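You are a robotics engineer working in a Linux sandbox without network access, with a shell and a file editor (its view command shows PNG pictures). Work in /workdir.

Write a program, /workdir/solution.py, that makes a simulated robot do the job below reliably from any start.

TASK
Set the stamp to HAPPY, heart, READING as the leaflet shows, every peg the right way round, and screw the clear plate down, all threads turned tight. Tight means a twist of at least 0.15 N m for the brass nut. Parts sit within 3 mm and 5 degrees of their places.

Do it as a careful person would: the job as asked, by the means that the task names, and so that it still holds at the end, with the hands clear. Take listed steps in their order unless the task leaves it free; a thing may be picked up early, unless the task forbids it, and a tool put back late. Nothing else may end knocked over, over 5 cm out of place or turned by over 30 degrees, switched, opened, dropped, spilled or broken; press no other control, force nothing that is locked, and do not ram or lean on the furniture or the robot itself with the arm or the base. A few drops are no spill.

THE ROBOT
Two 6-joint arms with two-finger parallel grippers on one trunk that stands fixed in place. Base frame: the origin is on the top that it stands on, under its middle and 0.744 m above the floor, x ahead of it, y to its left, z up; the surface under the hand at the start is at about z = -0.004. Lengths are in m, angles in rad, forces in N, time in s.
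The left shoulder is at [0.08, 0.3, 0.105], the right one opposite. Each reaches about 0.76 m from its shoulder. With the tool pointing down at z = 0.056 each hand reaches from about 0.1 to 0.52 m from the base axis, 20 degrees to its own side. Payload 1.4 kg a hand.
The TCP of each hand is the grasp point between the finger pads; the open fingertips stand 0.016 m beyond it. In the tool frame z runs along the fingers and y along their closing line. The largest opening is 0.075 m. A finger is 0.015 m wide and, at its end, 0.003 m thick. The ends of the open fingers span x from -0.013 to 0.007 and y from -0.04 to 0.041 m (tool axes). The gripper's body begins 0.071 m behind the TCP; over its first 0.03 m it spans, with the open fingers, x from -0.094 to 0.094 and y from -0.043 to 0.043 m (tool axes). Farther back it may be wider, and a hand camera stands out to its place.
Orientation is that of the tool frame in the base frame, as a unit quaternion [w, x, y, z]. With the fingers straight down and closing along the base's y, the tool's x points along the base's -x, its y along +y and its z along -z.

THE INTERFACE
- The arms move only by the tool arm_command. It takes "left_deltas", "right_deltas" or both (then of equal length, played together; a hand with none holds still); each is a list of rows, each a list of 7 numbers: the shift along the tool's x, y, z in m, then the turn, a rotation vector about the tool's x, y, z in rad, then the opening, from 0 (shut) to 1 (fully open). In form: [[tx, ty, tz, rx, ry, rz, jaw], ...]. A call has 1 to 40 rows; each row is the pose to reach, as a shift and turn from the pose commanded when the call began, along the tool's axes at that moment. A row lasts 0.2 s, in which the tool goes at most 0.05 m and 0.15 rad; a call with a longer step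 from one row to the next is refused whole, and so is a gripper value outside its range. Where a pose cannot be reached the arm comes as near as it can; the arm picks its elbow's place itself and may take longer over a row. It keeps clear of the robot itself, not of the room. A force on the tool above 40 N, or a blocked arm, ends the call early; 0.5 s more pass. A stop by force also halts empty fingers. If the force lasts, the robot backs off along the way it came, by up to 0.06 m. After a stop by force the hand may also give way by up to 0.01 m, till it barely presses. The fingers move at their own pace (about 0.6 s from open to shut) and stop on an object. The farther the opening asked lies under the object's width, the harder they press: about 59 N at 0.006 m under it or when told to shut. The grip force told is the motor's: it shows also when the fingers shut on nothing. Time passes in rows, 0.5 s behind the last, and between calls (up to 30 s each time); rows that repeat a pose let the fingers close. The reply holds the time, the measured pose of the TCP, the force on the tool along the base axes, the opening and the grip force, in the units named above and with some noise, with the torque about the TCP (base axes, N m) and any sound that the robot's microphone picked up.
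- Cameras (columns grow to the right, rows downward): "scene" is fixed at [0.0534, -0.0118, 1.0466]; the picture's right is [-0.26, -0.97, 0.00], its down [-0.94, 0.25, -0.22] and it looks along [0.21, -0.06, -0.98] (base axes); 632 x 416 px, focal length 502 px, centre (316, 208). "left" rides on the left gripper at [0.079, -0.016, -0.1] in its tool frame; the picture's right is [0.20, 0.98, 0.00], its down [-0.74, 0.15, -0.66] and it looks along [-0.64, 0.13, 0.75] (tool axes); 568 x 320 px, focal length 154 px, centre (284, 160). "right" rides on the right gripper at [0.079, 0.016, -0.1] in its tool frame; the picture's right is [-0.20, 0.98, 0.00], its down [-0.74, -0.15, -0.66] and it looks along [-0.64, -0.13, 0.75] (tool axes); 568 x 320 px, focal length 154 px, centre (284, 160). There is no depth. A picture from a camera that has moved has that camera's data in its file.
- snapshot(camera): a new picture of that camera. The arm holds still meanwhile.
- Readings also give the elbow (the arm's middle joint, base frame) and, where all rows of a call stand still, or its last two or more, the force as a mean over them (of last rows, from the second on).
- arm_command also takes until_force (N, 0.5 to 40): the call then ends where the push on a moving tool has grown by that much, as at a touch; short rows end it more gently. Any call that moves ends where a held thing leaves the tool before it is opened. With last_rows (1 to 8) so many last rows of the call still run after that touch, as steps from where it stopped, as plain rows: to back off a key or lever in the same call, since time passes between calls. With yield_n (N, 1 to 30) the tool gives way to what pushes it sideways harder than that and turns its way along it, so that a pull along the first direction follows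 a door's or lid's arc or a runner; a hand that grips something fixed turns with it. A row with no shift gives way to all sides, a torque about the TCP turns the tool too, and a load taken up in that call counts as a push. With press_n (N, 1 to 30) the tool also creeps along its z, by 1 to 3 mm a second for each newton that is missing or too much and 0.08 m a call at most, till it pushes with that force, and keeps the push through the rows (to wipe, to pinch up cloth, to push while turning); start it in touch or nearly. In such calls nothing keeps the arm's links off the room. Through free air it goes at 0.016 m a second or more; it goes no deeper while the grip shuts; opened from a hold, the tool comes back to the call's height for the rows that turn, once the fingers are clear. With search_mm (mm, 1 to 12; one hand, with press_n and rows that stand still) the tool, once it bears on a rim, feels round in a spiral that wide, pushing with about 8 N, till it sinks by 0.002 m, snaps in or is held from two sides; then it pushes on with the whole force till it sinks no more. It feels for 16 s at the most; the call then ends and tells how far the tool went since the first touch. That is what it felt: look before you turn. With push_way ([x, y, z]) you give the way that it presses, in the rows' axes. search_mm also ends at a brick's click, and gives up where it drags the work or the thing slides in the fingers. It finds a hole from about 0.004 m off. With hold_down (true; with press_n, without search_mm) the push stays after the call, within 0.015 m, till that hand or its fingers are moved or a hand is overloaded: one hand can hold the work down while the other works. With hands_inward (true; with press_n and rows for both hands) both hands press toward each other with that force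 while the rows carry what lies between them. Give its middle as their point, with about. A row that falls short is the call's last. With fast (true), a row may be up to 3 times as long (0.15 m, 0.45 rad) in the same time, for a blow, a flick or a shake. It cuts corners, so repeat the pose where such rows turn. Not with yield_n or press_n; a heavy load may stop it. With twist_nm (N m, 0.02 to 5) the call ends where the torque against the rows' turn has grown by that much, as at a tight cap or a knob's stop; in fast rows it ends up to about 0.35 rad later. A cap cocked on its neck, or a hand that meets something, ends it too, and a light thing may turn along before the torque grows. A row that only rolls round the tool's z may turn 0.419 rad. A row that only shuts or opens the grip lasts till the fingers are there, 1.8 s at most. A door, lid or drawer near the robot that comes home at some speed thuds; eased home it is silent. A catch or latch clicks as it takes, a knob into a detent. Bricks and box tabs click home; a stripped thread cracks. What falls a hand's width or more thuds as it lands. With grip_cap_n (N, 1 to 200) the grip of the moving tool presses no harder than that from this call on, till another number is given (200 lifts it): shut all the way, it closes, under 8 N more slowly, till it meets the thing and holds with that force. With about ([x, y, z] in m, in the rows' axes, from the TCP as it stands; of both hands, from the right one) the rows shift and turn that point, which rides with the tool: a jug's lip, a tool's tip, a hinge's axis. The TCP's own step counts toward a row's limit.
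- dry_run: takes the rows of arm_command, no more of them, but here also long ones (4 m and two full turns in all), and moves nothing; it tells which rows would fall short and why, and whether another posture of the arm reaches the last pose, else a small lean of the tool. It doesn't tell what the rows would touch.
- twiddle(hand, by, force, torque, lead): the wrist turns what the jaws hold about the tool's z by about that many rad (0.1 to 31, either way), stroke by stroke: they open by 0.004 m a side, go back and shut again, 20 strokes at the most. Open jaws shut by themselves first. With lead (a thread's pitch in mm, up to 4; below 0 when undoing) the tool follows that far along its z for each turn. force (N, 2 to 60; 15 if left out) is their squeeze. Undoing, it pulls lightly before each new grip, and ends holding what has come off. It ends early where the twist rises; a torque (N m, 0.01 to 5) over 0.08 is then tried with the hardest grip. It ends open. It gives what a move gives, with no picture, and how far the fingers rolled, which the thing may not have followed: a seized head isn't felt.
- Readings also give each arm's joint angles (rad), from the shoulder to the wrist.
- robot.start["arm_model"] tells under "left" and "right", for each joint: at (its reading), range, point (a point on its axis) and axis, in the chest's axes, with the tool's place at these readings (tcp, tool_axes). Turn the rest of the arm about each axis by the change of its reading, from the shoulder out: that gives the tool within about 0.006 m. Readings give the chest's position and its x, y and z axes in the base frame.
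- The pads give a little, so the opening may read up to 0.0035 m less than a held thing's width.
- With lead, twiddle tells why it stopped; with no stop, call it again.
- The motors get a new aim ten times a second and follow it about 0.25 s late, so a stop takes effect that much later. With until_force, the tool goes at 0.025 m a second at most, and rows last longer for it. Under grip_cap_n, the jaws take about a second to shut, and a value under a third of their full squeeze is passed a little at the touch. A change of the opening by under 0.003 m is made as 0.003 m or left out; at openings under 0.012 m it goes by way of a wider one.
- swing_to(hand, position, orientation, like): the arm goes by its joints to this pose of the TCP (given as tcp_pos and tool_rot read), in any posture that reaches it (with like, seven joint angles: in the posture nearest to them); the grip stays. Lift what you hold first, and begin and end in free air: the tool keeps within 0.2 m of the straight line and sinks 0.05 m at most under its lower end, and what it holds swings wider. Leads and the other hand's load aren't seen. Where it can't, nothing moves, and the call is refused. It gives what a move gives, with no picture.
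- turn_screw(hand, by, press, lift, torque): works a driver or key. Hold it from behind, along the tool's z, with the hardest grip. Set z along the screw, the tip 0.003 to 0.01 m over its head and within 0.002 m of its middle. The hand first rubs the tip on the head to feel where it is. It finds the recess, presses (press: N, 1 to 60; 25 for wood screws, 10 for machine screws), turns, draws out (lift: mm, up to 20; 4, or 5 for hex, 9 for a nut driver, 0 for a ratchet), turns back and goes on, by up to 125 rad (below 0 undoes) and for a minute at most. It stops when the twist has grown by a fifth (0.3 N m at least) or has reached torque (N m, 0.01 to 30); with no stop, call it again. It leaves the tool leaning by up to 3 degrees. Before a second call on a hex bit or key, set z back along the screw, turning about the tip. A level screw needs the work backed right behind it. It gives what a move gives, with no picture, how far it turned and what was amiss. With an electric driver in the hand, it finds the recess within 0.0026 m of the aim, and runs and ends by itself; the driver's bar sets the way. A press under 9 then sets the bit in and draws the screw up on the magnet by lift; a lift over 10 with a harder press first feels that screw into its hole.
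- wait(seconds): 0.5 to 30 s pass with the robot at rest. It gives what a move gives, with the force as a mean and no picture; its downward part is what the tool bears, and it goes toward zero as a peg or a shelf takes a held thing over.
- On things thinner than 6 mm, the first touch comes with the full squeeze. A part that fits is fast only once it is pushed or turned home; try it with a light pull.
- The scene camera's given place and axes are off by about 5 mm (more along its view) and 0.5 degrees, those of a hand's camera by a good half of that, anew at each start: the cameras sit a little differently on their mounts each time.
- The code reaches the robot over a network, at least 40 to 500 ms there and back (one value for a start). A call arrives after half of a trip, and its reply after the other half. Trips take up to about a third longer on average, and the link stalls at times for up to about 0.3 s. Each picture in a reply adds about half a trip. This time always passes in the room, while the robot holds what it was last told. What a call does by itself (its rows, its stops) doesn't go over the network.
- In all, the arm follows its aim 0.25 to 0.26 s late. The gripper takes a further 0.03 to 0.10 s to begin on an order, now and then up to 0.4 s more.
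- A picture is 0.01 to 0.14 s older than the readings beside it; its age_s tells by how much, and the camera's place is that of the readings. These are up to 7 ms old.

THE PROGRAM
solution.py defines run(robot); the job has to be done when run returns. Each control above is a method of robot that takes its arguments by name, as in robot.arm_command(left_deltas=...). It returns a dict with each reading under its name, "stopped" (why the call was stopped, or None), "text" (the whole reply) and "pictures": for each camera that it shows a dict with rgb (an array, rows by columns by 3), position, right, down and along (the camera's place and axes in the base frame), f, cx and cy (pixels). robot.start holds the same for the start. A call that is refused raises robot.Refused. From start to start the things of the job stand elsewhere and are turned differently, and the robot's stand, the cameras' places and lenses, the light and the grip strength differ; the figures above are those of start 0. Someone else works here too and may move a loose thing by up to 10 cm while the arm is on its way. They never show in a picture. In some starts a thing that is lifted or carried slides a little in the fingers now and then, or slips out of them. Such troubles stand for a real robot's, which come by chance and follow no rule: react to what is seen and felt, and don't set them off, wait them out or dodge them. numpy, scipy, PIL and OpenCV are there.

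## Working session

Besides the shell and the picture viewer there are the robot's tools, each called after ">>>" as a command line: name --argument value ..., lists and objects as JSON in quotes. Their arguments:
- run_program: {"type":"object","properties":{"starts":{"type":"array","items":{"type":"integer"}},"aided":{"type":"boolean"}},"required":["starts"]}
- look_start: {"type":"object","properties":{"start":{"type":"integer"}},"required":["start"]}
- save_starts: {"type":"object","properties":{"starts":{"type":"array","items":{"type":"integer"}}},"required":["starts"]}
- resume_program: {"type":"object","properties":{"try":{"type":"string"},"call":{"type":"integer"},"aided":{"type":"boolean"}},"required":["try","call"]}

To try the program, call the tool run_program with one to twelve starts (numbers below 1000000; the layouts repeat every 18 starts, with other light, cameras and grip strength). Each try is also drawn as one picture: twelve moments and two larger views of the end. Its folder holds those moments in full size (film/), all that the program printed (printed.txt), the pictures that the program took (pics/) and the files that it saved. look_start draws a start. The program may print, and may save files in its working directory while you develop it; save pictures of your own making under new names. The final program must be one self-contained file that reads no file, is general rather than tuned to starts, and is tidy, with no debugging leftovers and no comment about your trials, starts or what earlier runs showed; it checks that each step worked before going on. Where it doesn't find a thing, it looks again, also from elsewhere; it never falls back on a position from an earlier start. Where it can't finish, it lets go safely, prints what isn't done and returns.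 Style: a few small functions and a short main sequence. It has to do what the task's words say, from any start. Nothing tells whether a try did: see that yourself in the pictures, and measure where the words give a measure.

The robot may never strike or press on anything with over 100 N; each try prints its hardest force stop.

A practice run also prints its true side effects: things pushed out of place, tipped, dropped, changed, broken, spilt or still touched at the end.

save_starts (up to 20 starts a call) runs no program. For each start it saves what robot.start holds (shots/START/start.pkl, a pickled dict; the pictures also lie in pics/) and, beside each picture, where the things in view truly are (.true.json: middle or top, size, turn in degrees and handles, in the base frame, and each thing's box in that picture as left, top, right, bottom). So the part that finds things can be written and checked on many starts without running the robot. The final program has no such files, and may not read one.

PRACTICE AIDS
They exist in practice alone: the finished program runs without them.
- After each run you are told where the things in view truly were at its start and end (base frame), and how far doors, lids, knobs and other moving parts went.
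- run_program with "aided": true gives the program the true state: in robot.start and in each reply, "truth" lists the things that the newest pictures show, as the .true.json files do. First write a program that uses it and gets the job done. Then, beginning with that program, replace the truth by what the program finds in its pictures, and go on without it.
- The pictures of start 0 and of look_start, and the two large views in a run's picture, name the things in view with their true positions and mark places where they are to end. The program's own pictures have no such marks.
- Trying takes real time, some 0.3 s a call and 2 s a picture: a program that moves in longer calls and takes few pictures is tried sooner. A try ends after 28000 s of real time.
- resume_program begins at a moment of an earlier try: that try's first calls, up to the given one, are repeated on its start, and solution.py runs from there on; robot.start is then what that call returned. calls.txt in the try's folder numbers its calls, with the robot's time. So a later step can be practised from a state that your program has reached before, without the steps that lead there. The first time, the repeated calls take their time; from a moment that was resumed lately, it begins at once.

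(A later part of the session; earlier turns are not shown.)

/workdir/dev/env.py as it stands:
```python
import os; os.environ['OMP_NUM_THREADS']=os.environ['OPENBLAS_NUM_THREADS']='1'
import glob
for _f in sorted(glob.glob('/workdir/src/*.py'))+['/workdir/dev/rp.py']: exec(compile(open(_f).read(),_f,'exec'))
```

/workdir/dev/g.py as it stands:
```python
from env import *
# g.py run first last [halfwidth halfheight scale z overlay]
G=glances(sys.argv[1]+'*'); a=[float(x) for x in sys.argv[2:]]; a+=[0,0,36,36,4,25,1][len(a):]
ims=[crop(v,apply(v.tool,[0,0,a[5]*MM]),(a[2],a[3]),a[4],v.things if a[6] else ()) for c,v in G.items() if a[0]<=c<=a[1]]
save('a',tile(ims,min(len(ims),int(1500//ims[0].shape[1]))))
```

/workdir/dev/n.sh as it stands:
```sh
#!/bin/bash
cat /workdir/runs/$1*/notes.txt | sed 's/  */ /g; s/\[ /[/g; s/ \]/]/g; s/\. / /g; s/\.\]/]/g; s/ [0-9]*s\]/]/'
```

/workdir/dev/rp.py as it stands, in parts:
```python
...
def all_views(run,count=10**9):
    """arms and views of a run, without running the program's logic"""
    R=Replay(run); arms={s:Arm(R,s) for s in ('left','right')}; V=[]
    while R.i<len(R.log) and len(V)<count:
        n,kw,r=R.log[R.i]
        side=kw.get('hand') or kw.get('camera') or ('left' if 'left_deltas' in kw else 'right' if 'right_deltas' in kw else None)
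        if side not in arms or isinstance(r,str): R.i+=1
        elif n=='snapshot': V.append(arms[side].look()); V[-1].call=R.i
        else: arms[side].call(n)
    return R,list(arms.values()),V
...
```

```bash
cd /workdir; dev/n.sh 013 | grep -A0 DRY | cut -c1-260; dev/n.sh 013 | grep 'PECK\|plan'
```

```text
[125] DRY 0 0 0 6 [0.1407 0.2968 0.0161] left hand would fall short: row 2, 3, 4, 5, 6 (row 2: the arm would meet the robot's body; short by 0.01 m and 0.0 rad; no clear posture reaches the last pose from here)
[126] DRY 0 0.8 0 6 [0.1533 0.328 0.0156] left hand would fall short: row 5, 6 (row 5: the arm would meet the robot's body; short by 0.004 m and 0.0 rad; no clear posture reaches the last pose from here; it does with the tool turned by [-0.367, 0.384, 0.0] rad
[127] DRY 0 1.57 0 6 [0.1833 0.3407 0.0152] left hand would fall short: row 6 (row 6: the arm would meet the robot's body; short by 0.01 m and 0.0 rad; no clear posture reaches the last pose from here; it does with the tool turned by [0.0, 0.262, 0.0] rad abou
[128] DRY 0 0 -0.4 6 [0.0799 0.2969 0.0465] left hand would fall short: row 2, 3, 4, 5, 6 (row 2: the arm would meet the robot's body; short by 0.012 m and 0.0 rad; no clear posture reaches the last pose from here)
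[129] DRY -0.8 0 0 6 [0.1168 0.247 0.0157] left hand would fall short: row 1, 2, 3, 4, 5, 6 (row 1: the arm would meet the robot's body; short by 0.186 m and 0.873 rad; no clear posture reaches the last pose from here)
[130] DRY -0.8 0.8 0 6 [0.1481 0.2597 0.0155] left hand would fall short: row 5, 6 (row 5: the arm would meet the robot's body; short by 0.004 m and 0.0 rad; no clear posture reaches the last pose from here; it does with the tool turned by [0.017, 0.524, 0.0] 
[131] DRY -0.8 1.57 0 6 [0.1781 0.2471 0.0152] left hand would fall short: row 1, 2, 3, 4, 5, 6 (row 1: joint 6 at its end (1 is at the shoulder); short by 0.192 m and 1.536 rad; no clear posture reaches the last pose from here; it does with the tool turned by
[132] DRY -0.8 0 -0.4 6 [0.0745 0.2904 0.0464] left hand would fall short: row 2, 3, 4, 5, 6 (row 2: the arm would meet the robot's body; short by 0.012 m and 0.0 rad; no clear posture reaches the last pose from here)
[132] plan H left cost 0.01 tilt 0.0 True
[149] PECK H 0 [-0.6 1] -5.4 [0.4 0.1 0] [-0.8, -1.2, 0.7]
[153] plan A left cost 0.0 tilt 0.0 True
[170] PECK A 0 [1 0.2] -4.2 [-0.2 -0.3 0.1] [0.1, 1.0, 1.1]
[174] plan P right cost 0.5 tilt 0.0 True
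[193] PECK P 0 [0.8 -0.9] -2.6 [-0 -0.1 -0.3] [1.6, 2.8, 0.7]
[195] PECK P 1 [1.3 1.1] -1.3 [0.3 -0.2 0.1] [1.5, 0.9, 0.6]
[197] PECK P 2 [0.5 -0.3] -3.8 [0.1 -0.1 -0.1] [0.8, 2.5, 0.4]
[201] plan P right cost 0.88 tilt 15.0 True
[219] PECK P 0 [-0.4 0.4] -7.3 [0.2 -0.1 -0.2] [0.6, 0.6, 1.2]
[223] plan Y left cost 0.56 tilt -15.0 True
[244] PECK Y 0 [-0.3 0.9] -1.8 [0.4 0.1 0.2] [0.1, 0.2, 6.9]
[246] PECK Y 1 [1.2 0.1] -1.7 [0.1 -0.5 0] [-0.6, 0.5, 6.5]
[248] PECK Y 2 [-0.4 -0] -2.0 [0.5 -0.5 -0.3] [-1.1, 0.6, 4.8]
[250] PECK Y 3 [0.5 0] -1.8 [0.3 -0.4 0.3] [-0.1, -1.4, 6.8]
[252] PECK Y 4 [0.2 1.9] -1.9 [0.7 -0.3 -0.2] [-0.8, -0.5, 5.8]
[254] PECK Y 5 [1.4 -0.3] -1.8 [0.3 -0.6 0.3] [-0.3, 0.6, 6.1]
[256] PECK Y 6 [-0.4 1.4] -2.0 [0.7 -0.4 -0.3] [-0.2, 0.1, 6.1]
[258] PECK Y 7 [0.9 -0.2] -1.9 [0.5 -0.6 0.3] [-0.4, 1.0, 5.7]
[260] PECK Y 8 [-1.7 0.7] -7.2 [0.7 -0 -0.1] [-0.3, -0.4, 2.1]
[264] plan heart left cost 0.57 tilt -15.0 True
[286] PECK heart 0 [2 -0.5] -0.7 [-0.3 -0.6 0] [0.9, 0.0, 6.8]
[288] PECK heart 1 [0.1 0.4] -5.2 [-0.2 -0.4 0] [0.2, -0.7, 1.3]
[292] plan R right cost 0.89 tilt -15.0 True
[311] PECK R 0 [0.1 1] -6.4 [0.1 -0.1 0] [1.1, 1.5, 0.5]
[315] plan E left cost 0.31 tilt 0.0 True
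[335] PECK E 0 [2.9 0.6] -25.9 [0.3 11.1 0.6] [2.4, 0.4, 13.0]
[339] plan A left cost 0.0 tilt 0.0 True
[359] PECK A 0 [0.2 -1.7] 15.7 [-1.1 -1.1 0.1] [1.5, 0.0, 23.6]
[361] PECK A 1 [-0.5 -2.1] 15.9 [-1.6 -1 -0.2] [0.4, -0.5, 23.9]
[363] PECK A 2 [-0.8 -2.3] 15.9 [-1.6 -0.9 -0.1] [-0.9, -0.3, 22.2]
[365] PECK A 3 [-1.1 -2.4] 15.9 [-1.7 -0.8 -0] [-0.1, -1.1, 23.4]
[367] PECK A 4 [-1 -2.3] 16.0 [-2 -0.4 0.3] [-0.5, 0.0, 21.0]
[369] PECK A 5 [-0.8 -2.2] 16.0 [-2.5 -0.1 0.1] [-0.9, -0.1, 20.9]
[371] PECK A 6 [-0.7 -2.3] 16.0 [-2.6 -0 -0] [1.2, -0.7, 23.4]
[373] PECK A 7 [-0.5 -2.3] 16.1 [-2.7 0.1 0.1] [-0.8, 0.0, 19.7]
[375] PECK A 8 [-0.2 -2.4] 16.0 [-2.8 -0 0] [0.2, 0.0, 22.6]
[377] PECK A 9 [-0.1 -2.4] 16.1 [-2.8 -0.1 -0.1] [0.2, -1.2, 24.1]
[379] PECK A 10 [0 -2.5] 16.1 [-2.8 -0 -0.1] [-1.0, -1.7, 22.9]
[381] PECK A 11 [0.1 -2.4] 16.1 [-3 -0.3 0] [0.1, -0.9, 24.5]
[383] PECK A 12 [0.2 -2.5] 16.1 [-3 -0.3 0.1] [0.0, -1.3, 23.7]
[385] PECK A 13 [0.2 -2.5] 16.1 [-3.3 -0.5 0.1] [-1.1, 0.6, 22.1]
```

```bash
cd /workdir; dev/n.sh 013 | awk -F'[][]' '$2>=316 && $2<=340' | grep -v 'see holder'; dev/n.sh 013 | grep held | awk '{print $3,$4}' | tr '\n' ' ' | cut -c1-600; cd dev; python3 g.py 013 320 340
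```

```text
[320] miss [2.8 -1.2 3.1 3.6 -15.7 1.4] slop [-0.1 -0.8 0.8 4.1 -2.3 1]
[320] see E 0.55 [0.3 0.2 0]
[322] miss [-3.3 -0.3 -1.9 -2.3 15.9 -2.5] slop [-0 -0.2 0.5 1.9 0.4 1.1]
[322] see E 0.56 [0 -0.1 0]
[324] miss [-0.3 0.9 -0 2.1 3.5 -2.8] slop [0 0.2 0.6 3.3 0.4 2.9]
[324] see E 0.51 [-0.1 0 0]
[325] grip 0.0156 0.01632556397001216 35.4
[329] miss [-4.7 2.3 0.4 5.9 16 3.9] slop [0.5 0.1 0.7 -0.8 1.4 0.3]
[329] held [0.91, 0.88] [-0.4 -0.2 -0] [1 -0 -2] 0.0156
[331] miss [-3.3 2 8.4 1.4 9 -7.7] slop [-0.2 0.6 0.4 -0.6 -0.3 -1.2]
[331] held [0.87, 0.85] [-0 0 -0] [1 -0 -2] 0.0156
[333] miss [-2.6 1.9 16.3 -3.2 5.9 -5.8] slop [-0 1.1 1.7 -1.8 2 -2.1]
[333] held [0.89, 0.86] [0 -0 -0] [0 -0 -1] 0.0156
[335] miss [10.6 -2.3 -10.7 5 -36.1 5.2] slop [0.6 -0.4 2.1 1.3 0.4 4.7]
[335] held [0.27, 0.31] [1.7 0.8 9.2] [4 229 2] 0.0157
[335] PECK E 0 [2.9 0.6] -25.9 [0.3 11.1 0.6] [2.4, 0.4, 13.0]
[339] miss [2.7 -2.3 -22.4 19.2 -25 7.6] slop [0.3 -3.2 1.3 7.4 9.3 1.5]
[339] see E 0.56 [-0.5 1.1 -0]
[339] plan A left cost 0.0 tilt 0.0 True
[0.99, 0.97] [1.0, 0.97] [1.0, 0.97] [1.0, 0.97] [0.89, 0.89] [0.9, 0.88] [0.89, 0.87] [0.91, 0.88] [1.0, 0.97] [0.99, 0.96] [0.99, 0.97] [1.0, 0.97] [0.99, 0.97] [1.0, 0.97] [0.93, 0.92] [0.94, 0.91] [0.94, 0.91] [0.93, 0.9] [0.72, 0.81] [0.9, 0.87] [0.89, 0.86] [0.9, 0.88] [0.9, 0.87] [0.9, 0.87] [0.89, 0.85] [0.9, 0.87] [0.91, 0.89] [0.9, 0.87] [0.92, 0.89] [0.92, 0.89] [0.9, 0.9] [0.91, 0.9] [0.93, 0.91] [0.9, 0.88] [0.9, 0.88] [0.94, 0.91] [0.95, 0.92] [0.94, 0.92] [0.91, 0.89] [0.91, 0.88] [0.87, 0.85] [0.89, 0.86] [0.27, 0.31] [0.94, 0.91] [0.96, 0.93] [0.96, 0.93] [0.96, 0.93] [0.97, 0Traceback (most recent call last):
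  File "/workdir/dev/g.py", line 3, in <module>
    G=glances(sys.argv[1]+'*'); a=[float(x) for x in sys.argv[2:]]; a+=[0,0,36,36,4,25,1][len(a):]
  File "/workdir/dev/rp.py", line 111, in glances
    R,arms,V=all_views(run); out={}; SH={s.name:s for s in (HOLDER,LEAFLET,PEG,PLATE,NUT)}
             ~~~~~~~~~^^^^^
  File "/workdir/dev/rp.py", line 31, in all_views
    else: arms[side].call(n)
          ~~~~~~~~~~~~~~~^^^
  File "/workdir/src/10_arm.py", line 101, in call
    w, *xyz = self.reply[self.side + "_tool_rot"]
              ~~~~~~~~~~^^^^^^^^^^^^^^^^^^^^^^^^^
KeyError: 'left_tool_rot'
```

View /workdir/v/a.png

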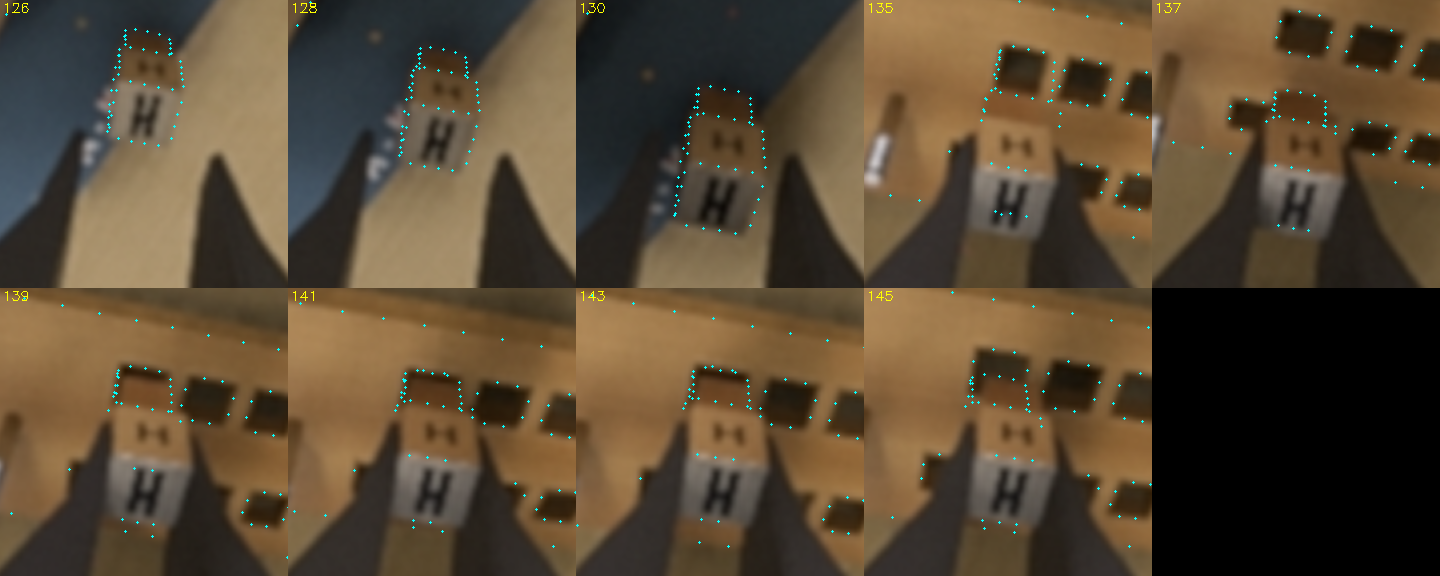

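```bash
cd /workdir/dev; sed -i "s/if side not in arms or isinstance(r,str)/if side not in arms or n=='dry_run' or isinstance(r,str)/" rp.py; python3 g.py 013 324 340 48 48 3
```

```text
(no output)
```

View /workdir/v/a.png

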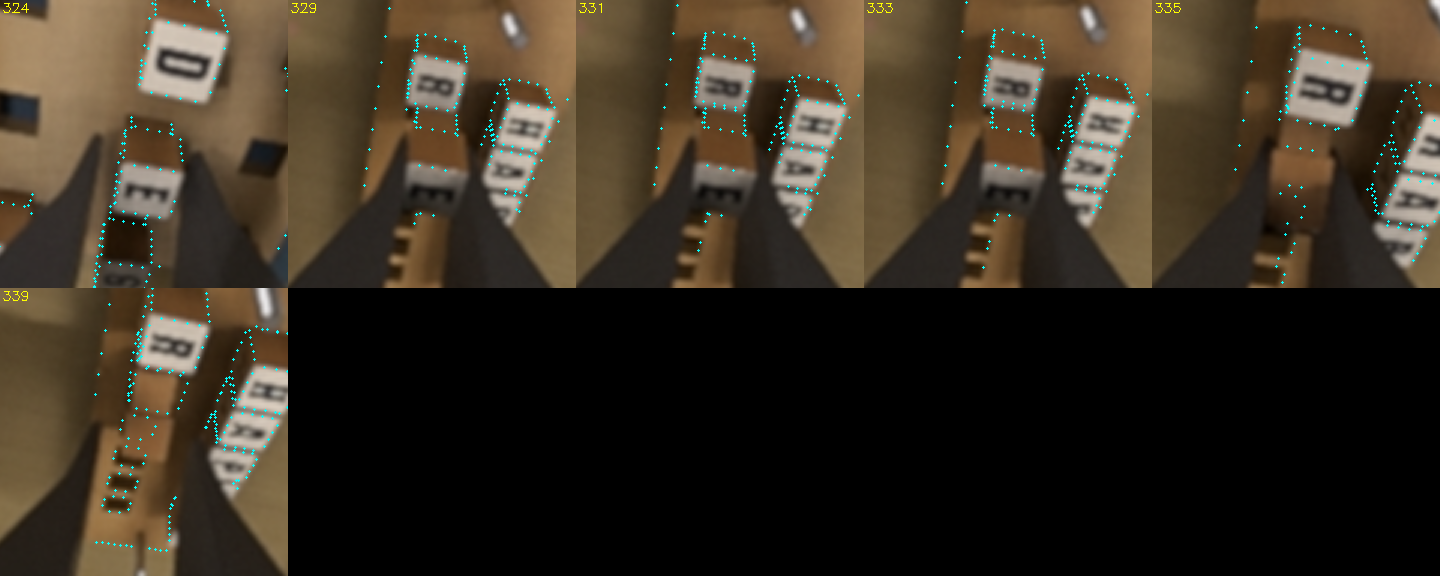

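```bash
cd /workdir && wc -l src/*.py dev/*.py && cat src/00_head.py src/05_shapes.py src/10_arm.py
```

```text
    77 src/00_head.py
   146 src/05_shapes.py
   198 src/10_arm.py
    86 src/20_view.py
   173 src/25_labels.py
   106 src/30_fit.py
   138 src/35_search.py
   187 src/40_table.py
   103 src/45_plan.py
   141 src/50_hand.py
    31 src/60_job.py
    19 dev/b1.py
    14 dev/b10.py
    12 dev/b11.py
    16 dev/b2.py
    23 dev/b3.py
    53 dev/b4.py
    59 dev/b5.py
    22 dev/b6.py
    49 dev/b7.py
    24 dev/b8.py
    59 dev/b9.py
     7 dev/c0.py
    12 dev/c1.py
    11 dev/c2.py
    15 dev/c3.py
    28 dev/c4.py
    38 dev/c5.py
    19 dev/c6.py
     6 dev/c7.py
    24 dev/c8.py
    30 dev/data.py
    27 dev/e1.py
    24 dev/e2.py
     5 dev/ed.py
    35 dev/edge.py
     3 dev/env.py
    45 dev/exp_base.py
     5 dev/g.py
    31 dev/hook.py
    47 dev/kin.py
   116 dev/rp.py
     6 dev/t0.py
    16 dev/t1.py
    32 dev/t2.py
    17 dev/t3.py
   149 dev/vis.py
    14 dev/x0.py
    16 dev/x1.py
  2514 total
"""Sets the letter stamp to HAPPY, heart, READING and screws its clear plate down.

The hands first film the table, which calibrates both arms and maps the things on it.
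Each part is then carried to its place, guided and checked by the hand's camera.
After any surprise the table is filmed again and the work goes on from what is seen.
"""
from functools import cached_property, lru_cache, partial
from itertools import product
from types import SimpleNamespace

import cv2
import numpy as np
from numpy.linalg import inv, norm, solve
from scipy.optimize import linear_sum_assignment
from scipy.spatial.distance import cdist
from scipy.spatial.transform import Rotation

MM = 0.001
DICE = np.random.default_rng(0)


class Trouble(Exception):
    """A step did not go as planned."""


# ---------------------------------------------------------------- geometry

def pose(shift=(0, 0, 0), turn=(0, 0, 0)):
    """The 4 x 4 pose for a shift and a rotation vector, or a stack of them."""
    shift, turn = np.broadcast_arrays(np.asarray(shift, float), np.asarray(turn, float))
    angle = norm(turn, axis=-1)[..., None, None] + 1e-12
    K = np.zeros(turn.shape + (3,))
    K[..., [2, 0, 1], [1, 2, 0]] = turn
    K = (K - np.swapaxes(K, -1, -2)) / angle
    T = np.zeros(turn.shape[:-1] + (4, 4)) + np.eye(4)
    T[..., :3, :3] += np.sin(angle) * K + (1 - np.cos(angle)) * K @ K
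    T[..., :3, 3] = shift
    return T


def turned(axis, angle):
    return pose(turn=np.multiply.outer(angle, np.eye(3)["xyz".index(axis)]))


def shifted(axis, length):
    return pose(np.multiply.outer(length, np.eye(3)["xyz".index(axis)]))


def turn_of(T):
    return Rotation.from_matrix(T[..., :3, :3]).as_rotvec()


def frame(axes, origin):
    return pose(origin, turn_of(np.transpose(axes)))


def apply(T, points):
    """Points carried by a pose; a stack of poses gives a stack of point lists."""
    moved = np.asarray(points) @ np.swapaxes(T[..., :3, :3], -1, -2)
    return moved + (T[:3, 3] if T.ndim == 2 else T[..., None, :3, 3])


def gap(A, B):
    """The distance and the angle between two poses."""
    return norm(A[:3, 3] - B[:3, 3]), norm(turn_of(inv(A) @ B))


def between(A, B, count):
    D = inv(A) @ B
    share = np.linspace(0, 1, count + 1)[1:, None]
    return A @ pose(share * D[:3, 3], share * turn_of(D))


def heading(T):
    return np.arctan2(T[1, 0], T[0, 0])


# ---------------------------------------------------------------- shapes, in mm at their usual size

SQUARE = np.array([[-0.5, -0.5], [0.5, -0.5], [0.5, 0.5], [-0.5, 0.5]])
CUBE = np.array(list(product((-1, 1), repeat=3)))
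HEAD, PEG_LENGTH, LABEL_LEVEL = 18 * MM, 43 * MM, 47 * MM
MAT_TOP, RACK_TOP, HOLDER_TOP = 6 * MM, 17 * MM, 22 * MM
ROWS = (["H", "A", "P", "P", "Y", "heart"], list("READING"))
SOCKETS = [(name, (i - (len(row) - 1) / 2) * 20.6, y) for row, y in zip(ROWS, (18.5, -18.5)) for i, name in enumerate(row)]
STUDS = (-88.5, 88.5)


def line(a, b, count):
    """Sample points along an edge, each with the edge's direction."""
    along = np.subtract(b, a)
    share = (np.arange(count)[:, None] + 0.8) / (count + 0.6)
    return np.c_[(a + share * along) * MM, [along / norm(along)] * count]


def rectangle(x, y, z, length, width, count):
    corners = np.c_[SQUARE * [length, width] + [x, y], [z] * 4]
    return [line(a, b, count) for a, b in zip(corners, np.roll(corners, 1, 0))]


def prism(top, bottom, length, width, count):
    """The upright and the lower edges of a block."""
    posts = [line([*corner, top], [*corner, bottom], 5) for corner in SQUARE * [length, width]]
    return posts + rectangle(0, 0, bottom, length, width, count)


def circle(x, z, radius, count):
    t = np.arange(count) * 2 * np.pi / count
    return [np.c_[np.c_[x + radius * np.cos(t), radius * np.sin(t), z + 0 * t] * MM, -np.sin(t), np.cos(t), 0 * t]]


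class Shape:
    """Edges to see and blocks (x, y, top, length, width, height) to avoid, from the middle of the top.

    A part is pinched across its width, at a depth under its top, from one of its sides.
    """

    def __init__(self, name, edges, blocks, width=0, depth=0, sides=2):
        self.name, self.edges = name, np.vstack(edges)
        self.width, self.depth, self.sides = width * MM, depth * MM, sides
        self.halves = np.array(blocks)[:, 3:] * MM / 2
        self.middles = np.array(blocks)[:, :3] * MM - self.halves * [0, 0, 1]


PEG = Shape("peg", rectangle(0, 0, 0, 18, 18, 4) + prism(0, -22, 18, 18, 4) + prism(-22, -41, 14.2, 14.2, 3),
            [(0, 0, 0, 18, 18, 22), (0, 0, -22, 14.2, 14.2, 21)], width=18, depth=10, sides=4)
HOLDER = Shape("holder", sum((rectangle(x, y, 0, 14.8, 14.8, 2) for _, x, y in SOCKETS), rectangle(0, 0, 0, 212, 78.2, 20)),
               [(0, 0, 0, 212, 78, 22)] + [(x, 0, 44, 6, 6, 44) for x in STUDS])
RACKS = [Shape("rack", rectangle(0, 0, 0, 128, 138, 16), [(0, 0, 0, 128, 138, 11), (x, 4.7, -11, 246, 256, 6), *fittings])
         for x, fittings in [(-46, [(-124.3, y, 0, 60, 8, 11) for y in (71, -60.7)]),
                             (46, [(117.5, y, 3, 6, 6, 14) for y in (44.5, -36.5)])]]
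PLATE = Shape("plate", rectangle(0, 0, 0, 101, 13, 10) + prism(0, -22, 101, 13, 10),
              [(0, 0, 0, 101, 13, 22), (0, 0, -22, 208, 58, 8)], width=13, depth=11)
NUT = Shape("nut", circle(0, 0, 12.3, 24) + circle(0, 0, 3, 8) + circle(0, -9, 12.3, 24),
            [(0, 0, 0, 17.3, 17.3, 9), (0, 0, 0, 23, 9, 9), (0, 0, 0, 9, 23, 9), (0, 0, -9, 10, 10, 5)],
            width=24.5, depth=4, sides=24)
LEAFLET = Shape("leaflet", [line([0, -210, 0], [0, 210, 0], 40)] + [line([0, y, 0], [30, y, 0], 5) for y in (-210, 210)],
                [(150, 0, 0, 304, 450, 200)])


# A finger's sections along the tool's z: how far back it reaches along x, and how thick it is.
FINGER = np.array([(16.5, -6, 2.5), (0, -20, 5.5), (-15, -35, 9), (-40, -63, 18), (-53, -97, 24), (-70, -97, 25)])


def wires(corners, count):
    """Points along the twelve edges of a six-sided body."""
    return np.vstack([np.linspace(corners[i], corners[i + bit], count) for bit in (1, 2, 4) for i in range(8) if not i & bit])


def hand_parts(opening):
    """The corners of the hand's convex parts in the tool's frame, the camera last."""
    sections = np.array([[(x, y, z) for x in (back, 7.3) for y in (0, thick)] for z, back, thick in FINGER]) * MM
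    pieces = np.hstack([sections[1:], sections[:-1]]) + [0, opening / 2, 0]
    blocks = [([53, 44, 16], [-44, 0, -76]), ([30, 30, 35], [-44, 0, -125]), ([17, 32, 19], [85, 0, -112])]
    return [*pieces, *(pieces * [1, -1, 1])] + [(CUBE * half + middle) * MM for half, middle in blocks]


class Thing:
    """A shape somewhere on the table or in a hand."""

    def __init__(self, shape, T, size=1.0, name=None):
        self.shape, self.T, self.size, self.name = shape, T, size, name or shape.name
        self.expect(T, [0.01, 0.01, 0.01, 0.02, 0.02, 0.3])

    def expect(self, T, give, axes=np.eye(4), growth=1e-6):
        """Sets where a fit expects the thing, and how far it may shift and turn along these axes."""
        self.prior = SimpleNamespace(T=T, give=np.r_[give, growth], axes=axes[:3, :3], size=self.size)

    def place(self, points):
        return apply(self.T, self.size * np.asarray(points))

    @property
    def middle(self):
        return self.place(self.shape.middles[0])

    @property
    def upright(self):
        return self.T[2, 2] > 0.9

    @property
    def hull(self):
        """Points all over its blocks, in its own frame."""
        return self.size * np.vstack([wires(middle + CUBE * half, 3 + int(half.max() / 0.01))
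                                      for middle, half in zip(self.shape.middles, self.shape.halves)])

    def cuts(self, things):
        """Whether its main block reaches well into one of these things."""
        into, half = blocks_of(things)
        core = self.place(self.shape.middles[0] + 0.6 * CUBE * self.shape.halves[0])
        return (abs(apply(into, core)) < half[:, None]).all(-1).any()


class Relief:
    """The height of some things over each spot of the table."""

    CELL, LOW, SIZE = 2 * MM, np.array([-0.3, -1.1]), np.array([650, 1100])

    def __init__(self, things):
        self.maps = {0: np.zeros(self.SIZE, np.float32)}
        for into, half in zip(*blocks_of(things)):
            corners = np.array(self.cells(apply(inv(into), CUBE * half)))
            window = tuple(map(slice, corners.min(1), corners.max(1) + 1))
            start = (self.LOW + np.dstack(np.mgrid[window]) * self.CELL) @ into[:3, :2].T + into[:3, 3]
            enter, leave = np.sort([(side * half - start) / (into[:3, 2] + 1e-9) for side in (-1, 1)], 0)
            top = leave.min(-1) * (enter.max(-1) < leave.min(-1))
            self.maps[0][window] = np.maximum(self.maps[0][window], top)

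    def cells(self, points):
        return tuple(np.moveaxis(np.clip(np.int32((points[..., :2] - self.LOW) / self.CELL + 0.5), 0, self.SIZE - 1), -1, 0))

    def at(self, points, within=0):
        """The greatest height within so many millimetres of each point."""
        if within not in self.maps:
            self.maps[within] = cv2.dilate(self.maps[0], cv2.getStructuringElement(cv2.MORPH_ELLIPSE, (within + 1,) * 2))
        return self.maps[within][self.cells(points)]


def blocks_of(things):
    """The maps into the things' blocks, and the blocks' half sides."""
    return (inv(np.vstack([thing.T @ pose(thing.size * thing.shape.middles) for thing in things])),
            np.vstack([thing.size * thing.shape.halves for thing in things]))


# ---------------------------------------------------------------- the arms

JOINT_AXES = np.eye(3)[[2, 1, 1, 1, 0, 2]]
FULL_OPENING = 0.075
FRICTION = np.array([5, 12, 10, 10, 9.5, 7.5]) * 1e-3
# Rows: the base's pose, joint zeros, sag under weight, backlash, the camera's mount.
USUAL_ERRORS = np.array([[0, 0, 0.004, 0, -0.01, 0], [0] * 6, [0, -0.02, 0.02, -0.12, -0.13, 0],
                         [-0.0026, -0.0009, -0.0003, -0.0014, -0.0014, -0.0007], [0] * 6])
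ERROR_SPREAD = np.array([[0.01, 0.005, 0.01, 0.005, 0.01, 1e-5], [0.015] * 3 + [0.06] * 3, [0.05] * 6,
                         [0.001] * 6, [0.004] * 3 + [0.005] * 3])


class Arm:
    """One arm with its hand: kinematics, calibration and moves in the table's frame."""

    def __init__(self, robot, side):
        self.robot, self.side, self.outward = robot, side, 1 if side == "left" else -1
        model, chest = robot.start["arm_model"][side], np.array(robot.start["chest position"])
        point, axis, at, span = (np.delete(model[key], 2, 0) for key in ("point", "axis", "at", "range"))
        base = np.r_[point[0, :2], point[1, 2]]
        wrist = point[4] + axis[4] * (axis[4] @ (point[5] - point[4]))
        self.links = norm(np.diff([base, *point[1:4], wrist], axis=0), axis=1)
        self.tip = np.dot(model["tool_axes"], model["tcp"] - wrist)
        self.base = pose(base + chest)
        tool = frame(model["tool_axes"], model["tcp"] + chest)
        self.mount = inv(tool) @ camera_pose(robot.start["pictures"][side])
        self.motors = self.order = self.ik(inv(self.base) @ tool)
        sense = np.sign([a @ F[:3, :3] @ b for a, F, b in zip(axis, self.frames(self.motors), JOINT_AXES)])
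        self.low, self.high = np.sort(sense * (span.T - at), 0) + self.motors
        self.errors = USUAL_ERRORS.copy()
        self.way, self.lead, self.goal, self.opening = np.zeros(6), np.zeros(6), self.motors, FULL_OPENING
        self.reply, self.in_step = robot.start, False

    def frames(self, q):
        """The frames of the six joints and of the tool, from the arm's base."""
        steps = np.zeros((6, 3))
        steps[[1, 2, 3, 4], [0, 2, 2, 2]] = self.links
        joints = pose(steps, np.asarray(q)[..., None] * JOINT_AXES)
        frames = [joints[..., 0, :, :]]
        for i in range(1, 6):
            frames.append(frames[-1] @ joints[..., i, :, :])
        return frames + [frames[-1] @ pose(self.tip)]

    def ik(self, T):
        offset, upper, fore, drop = self.links
        x, y, z = np.moveaxis(T[..., :3, 3] - T[..., :3, :3] @ self.tip, -1, 0)
        swivel = np.arctan2(y, x)
        R = turned("z", -swivel) @ T
        pitch = np.arctan2(R[..., 0, 2], R[..., 2, 2]) % (2 * np.pi)
        x, z = np.hypot(x, y) - offset - drop * np.sin(pitch), z - drop * np.cos(pitch)
        with np.errstate(invalid="ignore"):
            elbow = np.arccos((x * x + z * z - upper ** 2 - fore ** 2) / (2 * upper * fore))
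            swing = np.arcsin(-R[..., 1, 2])
        shoulder = np.arctan2(x, z) - np.arctan2(fore * np.sin(elbow), upper + fore * np.cos(elbow))
        roll = np.arctan2(R[..., 1, 0], R[..., 1, 1])
        return np.stack([swivel, shoulder, elbow, pitch - shoulder - elbow, swing, roll], -1)

    def bend(self, q, errors):
        """How far the links stand from the angles that the motors tell."""
        *joints, tool = self.frames(q)
        weight = tool[..., :3, 3] - 0.1 * tool[..., :3, 2]
        lever = [np.cross(F[..., :3, :3] @ a, weight - F[..., :3, 3])[..., 2] for F, a in zip(joints, JOINT_AXES)]
        return errors[..., 1, :] + errors[..., 2, :] * np.stack(lever, -1)

    def tool_at(self, q, errors=None):
        errors = self.errors if errors is None else errors
        foot = self.base @ pose(errors[..., 0, :3], errors[..., 0, 3:])
        return foot @ self.frames(q + self.bend(q, errors))[-1]

    def joints_for(self, T):
        q = self.ik(inv(self.base @ pose(self.errors[0, :3], self.errors[0, 3:])) @ T)
        return q - self.bend(q - self.bend(q, self.errors), self.errors)

    def slack(self, q):
        """How far a posture stays from the joints' limits and from a stretched elbow."""
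        low = self.low + [0, 0, 0.45, 0, 0, 0]
        return np.nan_to_num(np.minimum(q - low, self.high - q).min(-1), nan=-1)

    @property
    def q(self):
        return self.motors + self.errors[3] * self.way

    @property
    def tool(self):
        return self.tool_at(self.q)

    @property
    def width(self):
        return self.reply[self.side + "_grip_width"]

    def note(self, told):
        motors = self.ik(inv(self.base) @ told)
        self.way = np.clip(self.way + (motors - self.motors) / np.maximum(-self.errors[3], 0.002), -1, 1)
        self.motors = motors

    def call(self, control, **arguments):
        try:
            self.reply = getattr(self.robot, control)(**arguments)
        except self.robot.Refused as refusal:
            raise Trouble(f"the {self.side} arm refused a move: {refusal}")
        w, *xyz = self.reply[self.side + "_tool_rot"]
        self.note(pose(self.reply[self.side + "_tcp_pos"], Rotation.from_quat([*xyz, w]).as_rotvec()))
        if self.reply["stopped"]:
            self.in_step = False
        return self.reply

    def get_in_step(self):
        """Makes the commanded pose known, since rows count from it."""
        if not self.in_step:
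            self.goal = self.order = np.clip(self.motors, self.low + 0.03, self.high - 0.03)
            T = self.base @ self.frames(self.order)[-1]
            *xyz, w = Rotation.from_matrix(T[:3, :3]).as_quat().tolist()
            reply = self.call("swing_to", hand=self.side, position=T[:3, 3].tolist(), orientation=[w, *xyz])
            self.in_step = not reply["stopped"]

    def send(self, orders, **options):
        """Plays joint orders as rows; tells why the arm stopped early, if it did."""
        for part in np.array_split(orders, -(-len(orders) // 20)):
            D = inv(self.frames(self.order)[-1]) @ self.frames(part)[-1]
            rows = np.c_[D[:, :3, 3], turn_of(D), [self.opening / FULL_OPENING] * len(D)]
            self.order = part[-1]
            stopped = self.call("arm_command", **{self.side + "_deltas": rows.tolist()}, **options)["stopped"]
            if stopped:
                return stopped

    def follow(self, path, pace=0.04):
        """Moves through joint postures, leading each joint by what its friction holds back."""
        if (self.slack(np.array(path)) < 0).any():
            raise Trouble(f"a pose is out of the {self.side} arm's reach")
        self.get_in_step()
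        orders = [self.order]
        for goal in path:
            self.lead = np.clip(self.lead + 4 * (goal - self.goal), -FRICTION, FRICTION)
            self.goal, order = goal, np.clip(goal + self.lead, self.low + 0.005, self.high - 0.005)
            way = self.frames(np.linspace(orders[-1], order, 9))[-1][:, :3, 3]
            rows = max(8 * norm(np.diff(way, axis=0), axis=1).max() / pace, self.sweep(order - orders[-1]) / 0.14)
            orders += list(np.linspace(orders[-1], order, int(rows) + 2)[1:])
        stopped = self.send(orders[1:] + orders[-1:])
        if stopped:
            raise Trouble(f"the {self.side} arm was stopped: {stopped}")

    @staticmethod
    def sweep(step):
        """A bound on how far the tool turns in a step of the joints."""
        return abs(step[0]) + np.hypot(step[4], abs(step[1:4].sum()) + abs(step[5]))

    def grip(self, opening, force=200):
        self.opening = opening
        self.send([self.order] * 2, grip_cap_n=force)

    def look(self):
        picture = self.robot.snapshot(camera=self.side)["pictures"][self.side]
        self.note(camera_pose(picture) @ inv(self.mount))
        return View(self, picture)

    def posture(self, swivel, reach, height, pitch=0, swing=0, roll=0):
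        """Joints for a wrist at this reach and height, swivelled toward the arm's own side."""
        wrist = turned("z", swivel * self.outward) @ shifted("x", reach) @ shifted("z", height)
        return self.ik(wrist @ turned("y", np.pi - pitch) @ turned("x", swing) @ turned("z", roll) @ pose(self.tip))

    @cached_property
    def parked(self):
        return self.posture(0.9, 0.28, 0.2, 0.15)

    @cached_property
    def lookouts(self):
        """Varied postures that keep the hand well above the table and off the camera's pole."""
        spans = [(-1.35, 0.9), (0.18, 0.47), (0.13, 0.2), (-0.15, 0.6), (-0.6, 0.6), (-1.9, 1.9)]
        q = self.posture(*DICE.uniform(*np.transpose(spans), (5000, 6)).T)
        q = q[self.slack(q) > 0.06]
        x, y, z = apply(self.tool_at(q), np.vstack(hand_parts(FULL_OPENING))).T
        return q[((z > 0.1) & (x < 0.42 + 0.4 * z) & (np.hypot(x, y) > 0.08) & (x > 0)).all(0)]

    def views_of(self, targets, count):
        """The lookouts that together see these points best from all sides, in a short order."""
        cameras = self.tool_at(self.lookouts) @ self.mount
        x, y, z = np.moveaxis(apply(inv(cameras), targets), -1, 0)
        ray = cameras[:, None, :3, 3] - targets
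        worth = (abs(x) < 1.6 * z) * (y > -0.9 * z) * (y < -0.3 * z) * ray[..., 2] / norm(ray, axis=-1) ** 4
        side = np.arctan2(ray[..., 1], ray[..., 0]) // (np.pi / 2) % 4
        worth = worth[..., None] * (0.05 + (side[..., None] == np.arange(4)))
        worth *= DICE.uniform(0.7, 1, (len(worth), 1, 1))
        chosen = []
        for _ in range(count):
            gain = np.log(20 + worth[chosen].sum(0) + worth).sum((1, 2))
            gain[chosen] = 0
            chosen.append(gain.argmax())
        tour = [self.q]
        while chosen:
            chosen.sort(key=lambda i: -norm((self.lookouts[i] - tour[-1]) * [2, 1, 1, 1, 1, 1]))
            tour.append(self.lookouts[chosen.pop()])
        return tour[1:]


def camera_pose(picture):
    return frame([picture["right"], picture["down"], picture["along"]], picture["position"])
```

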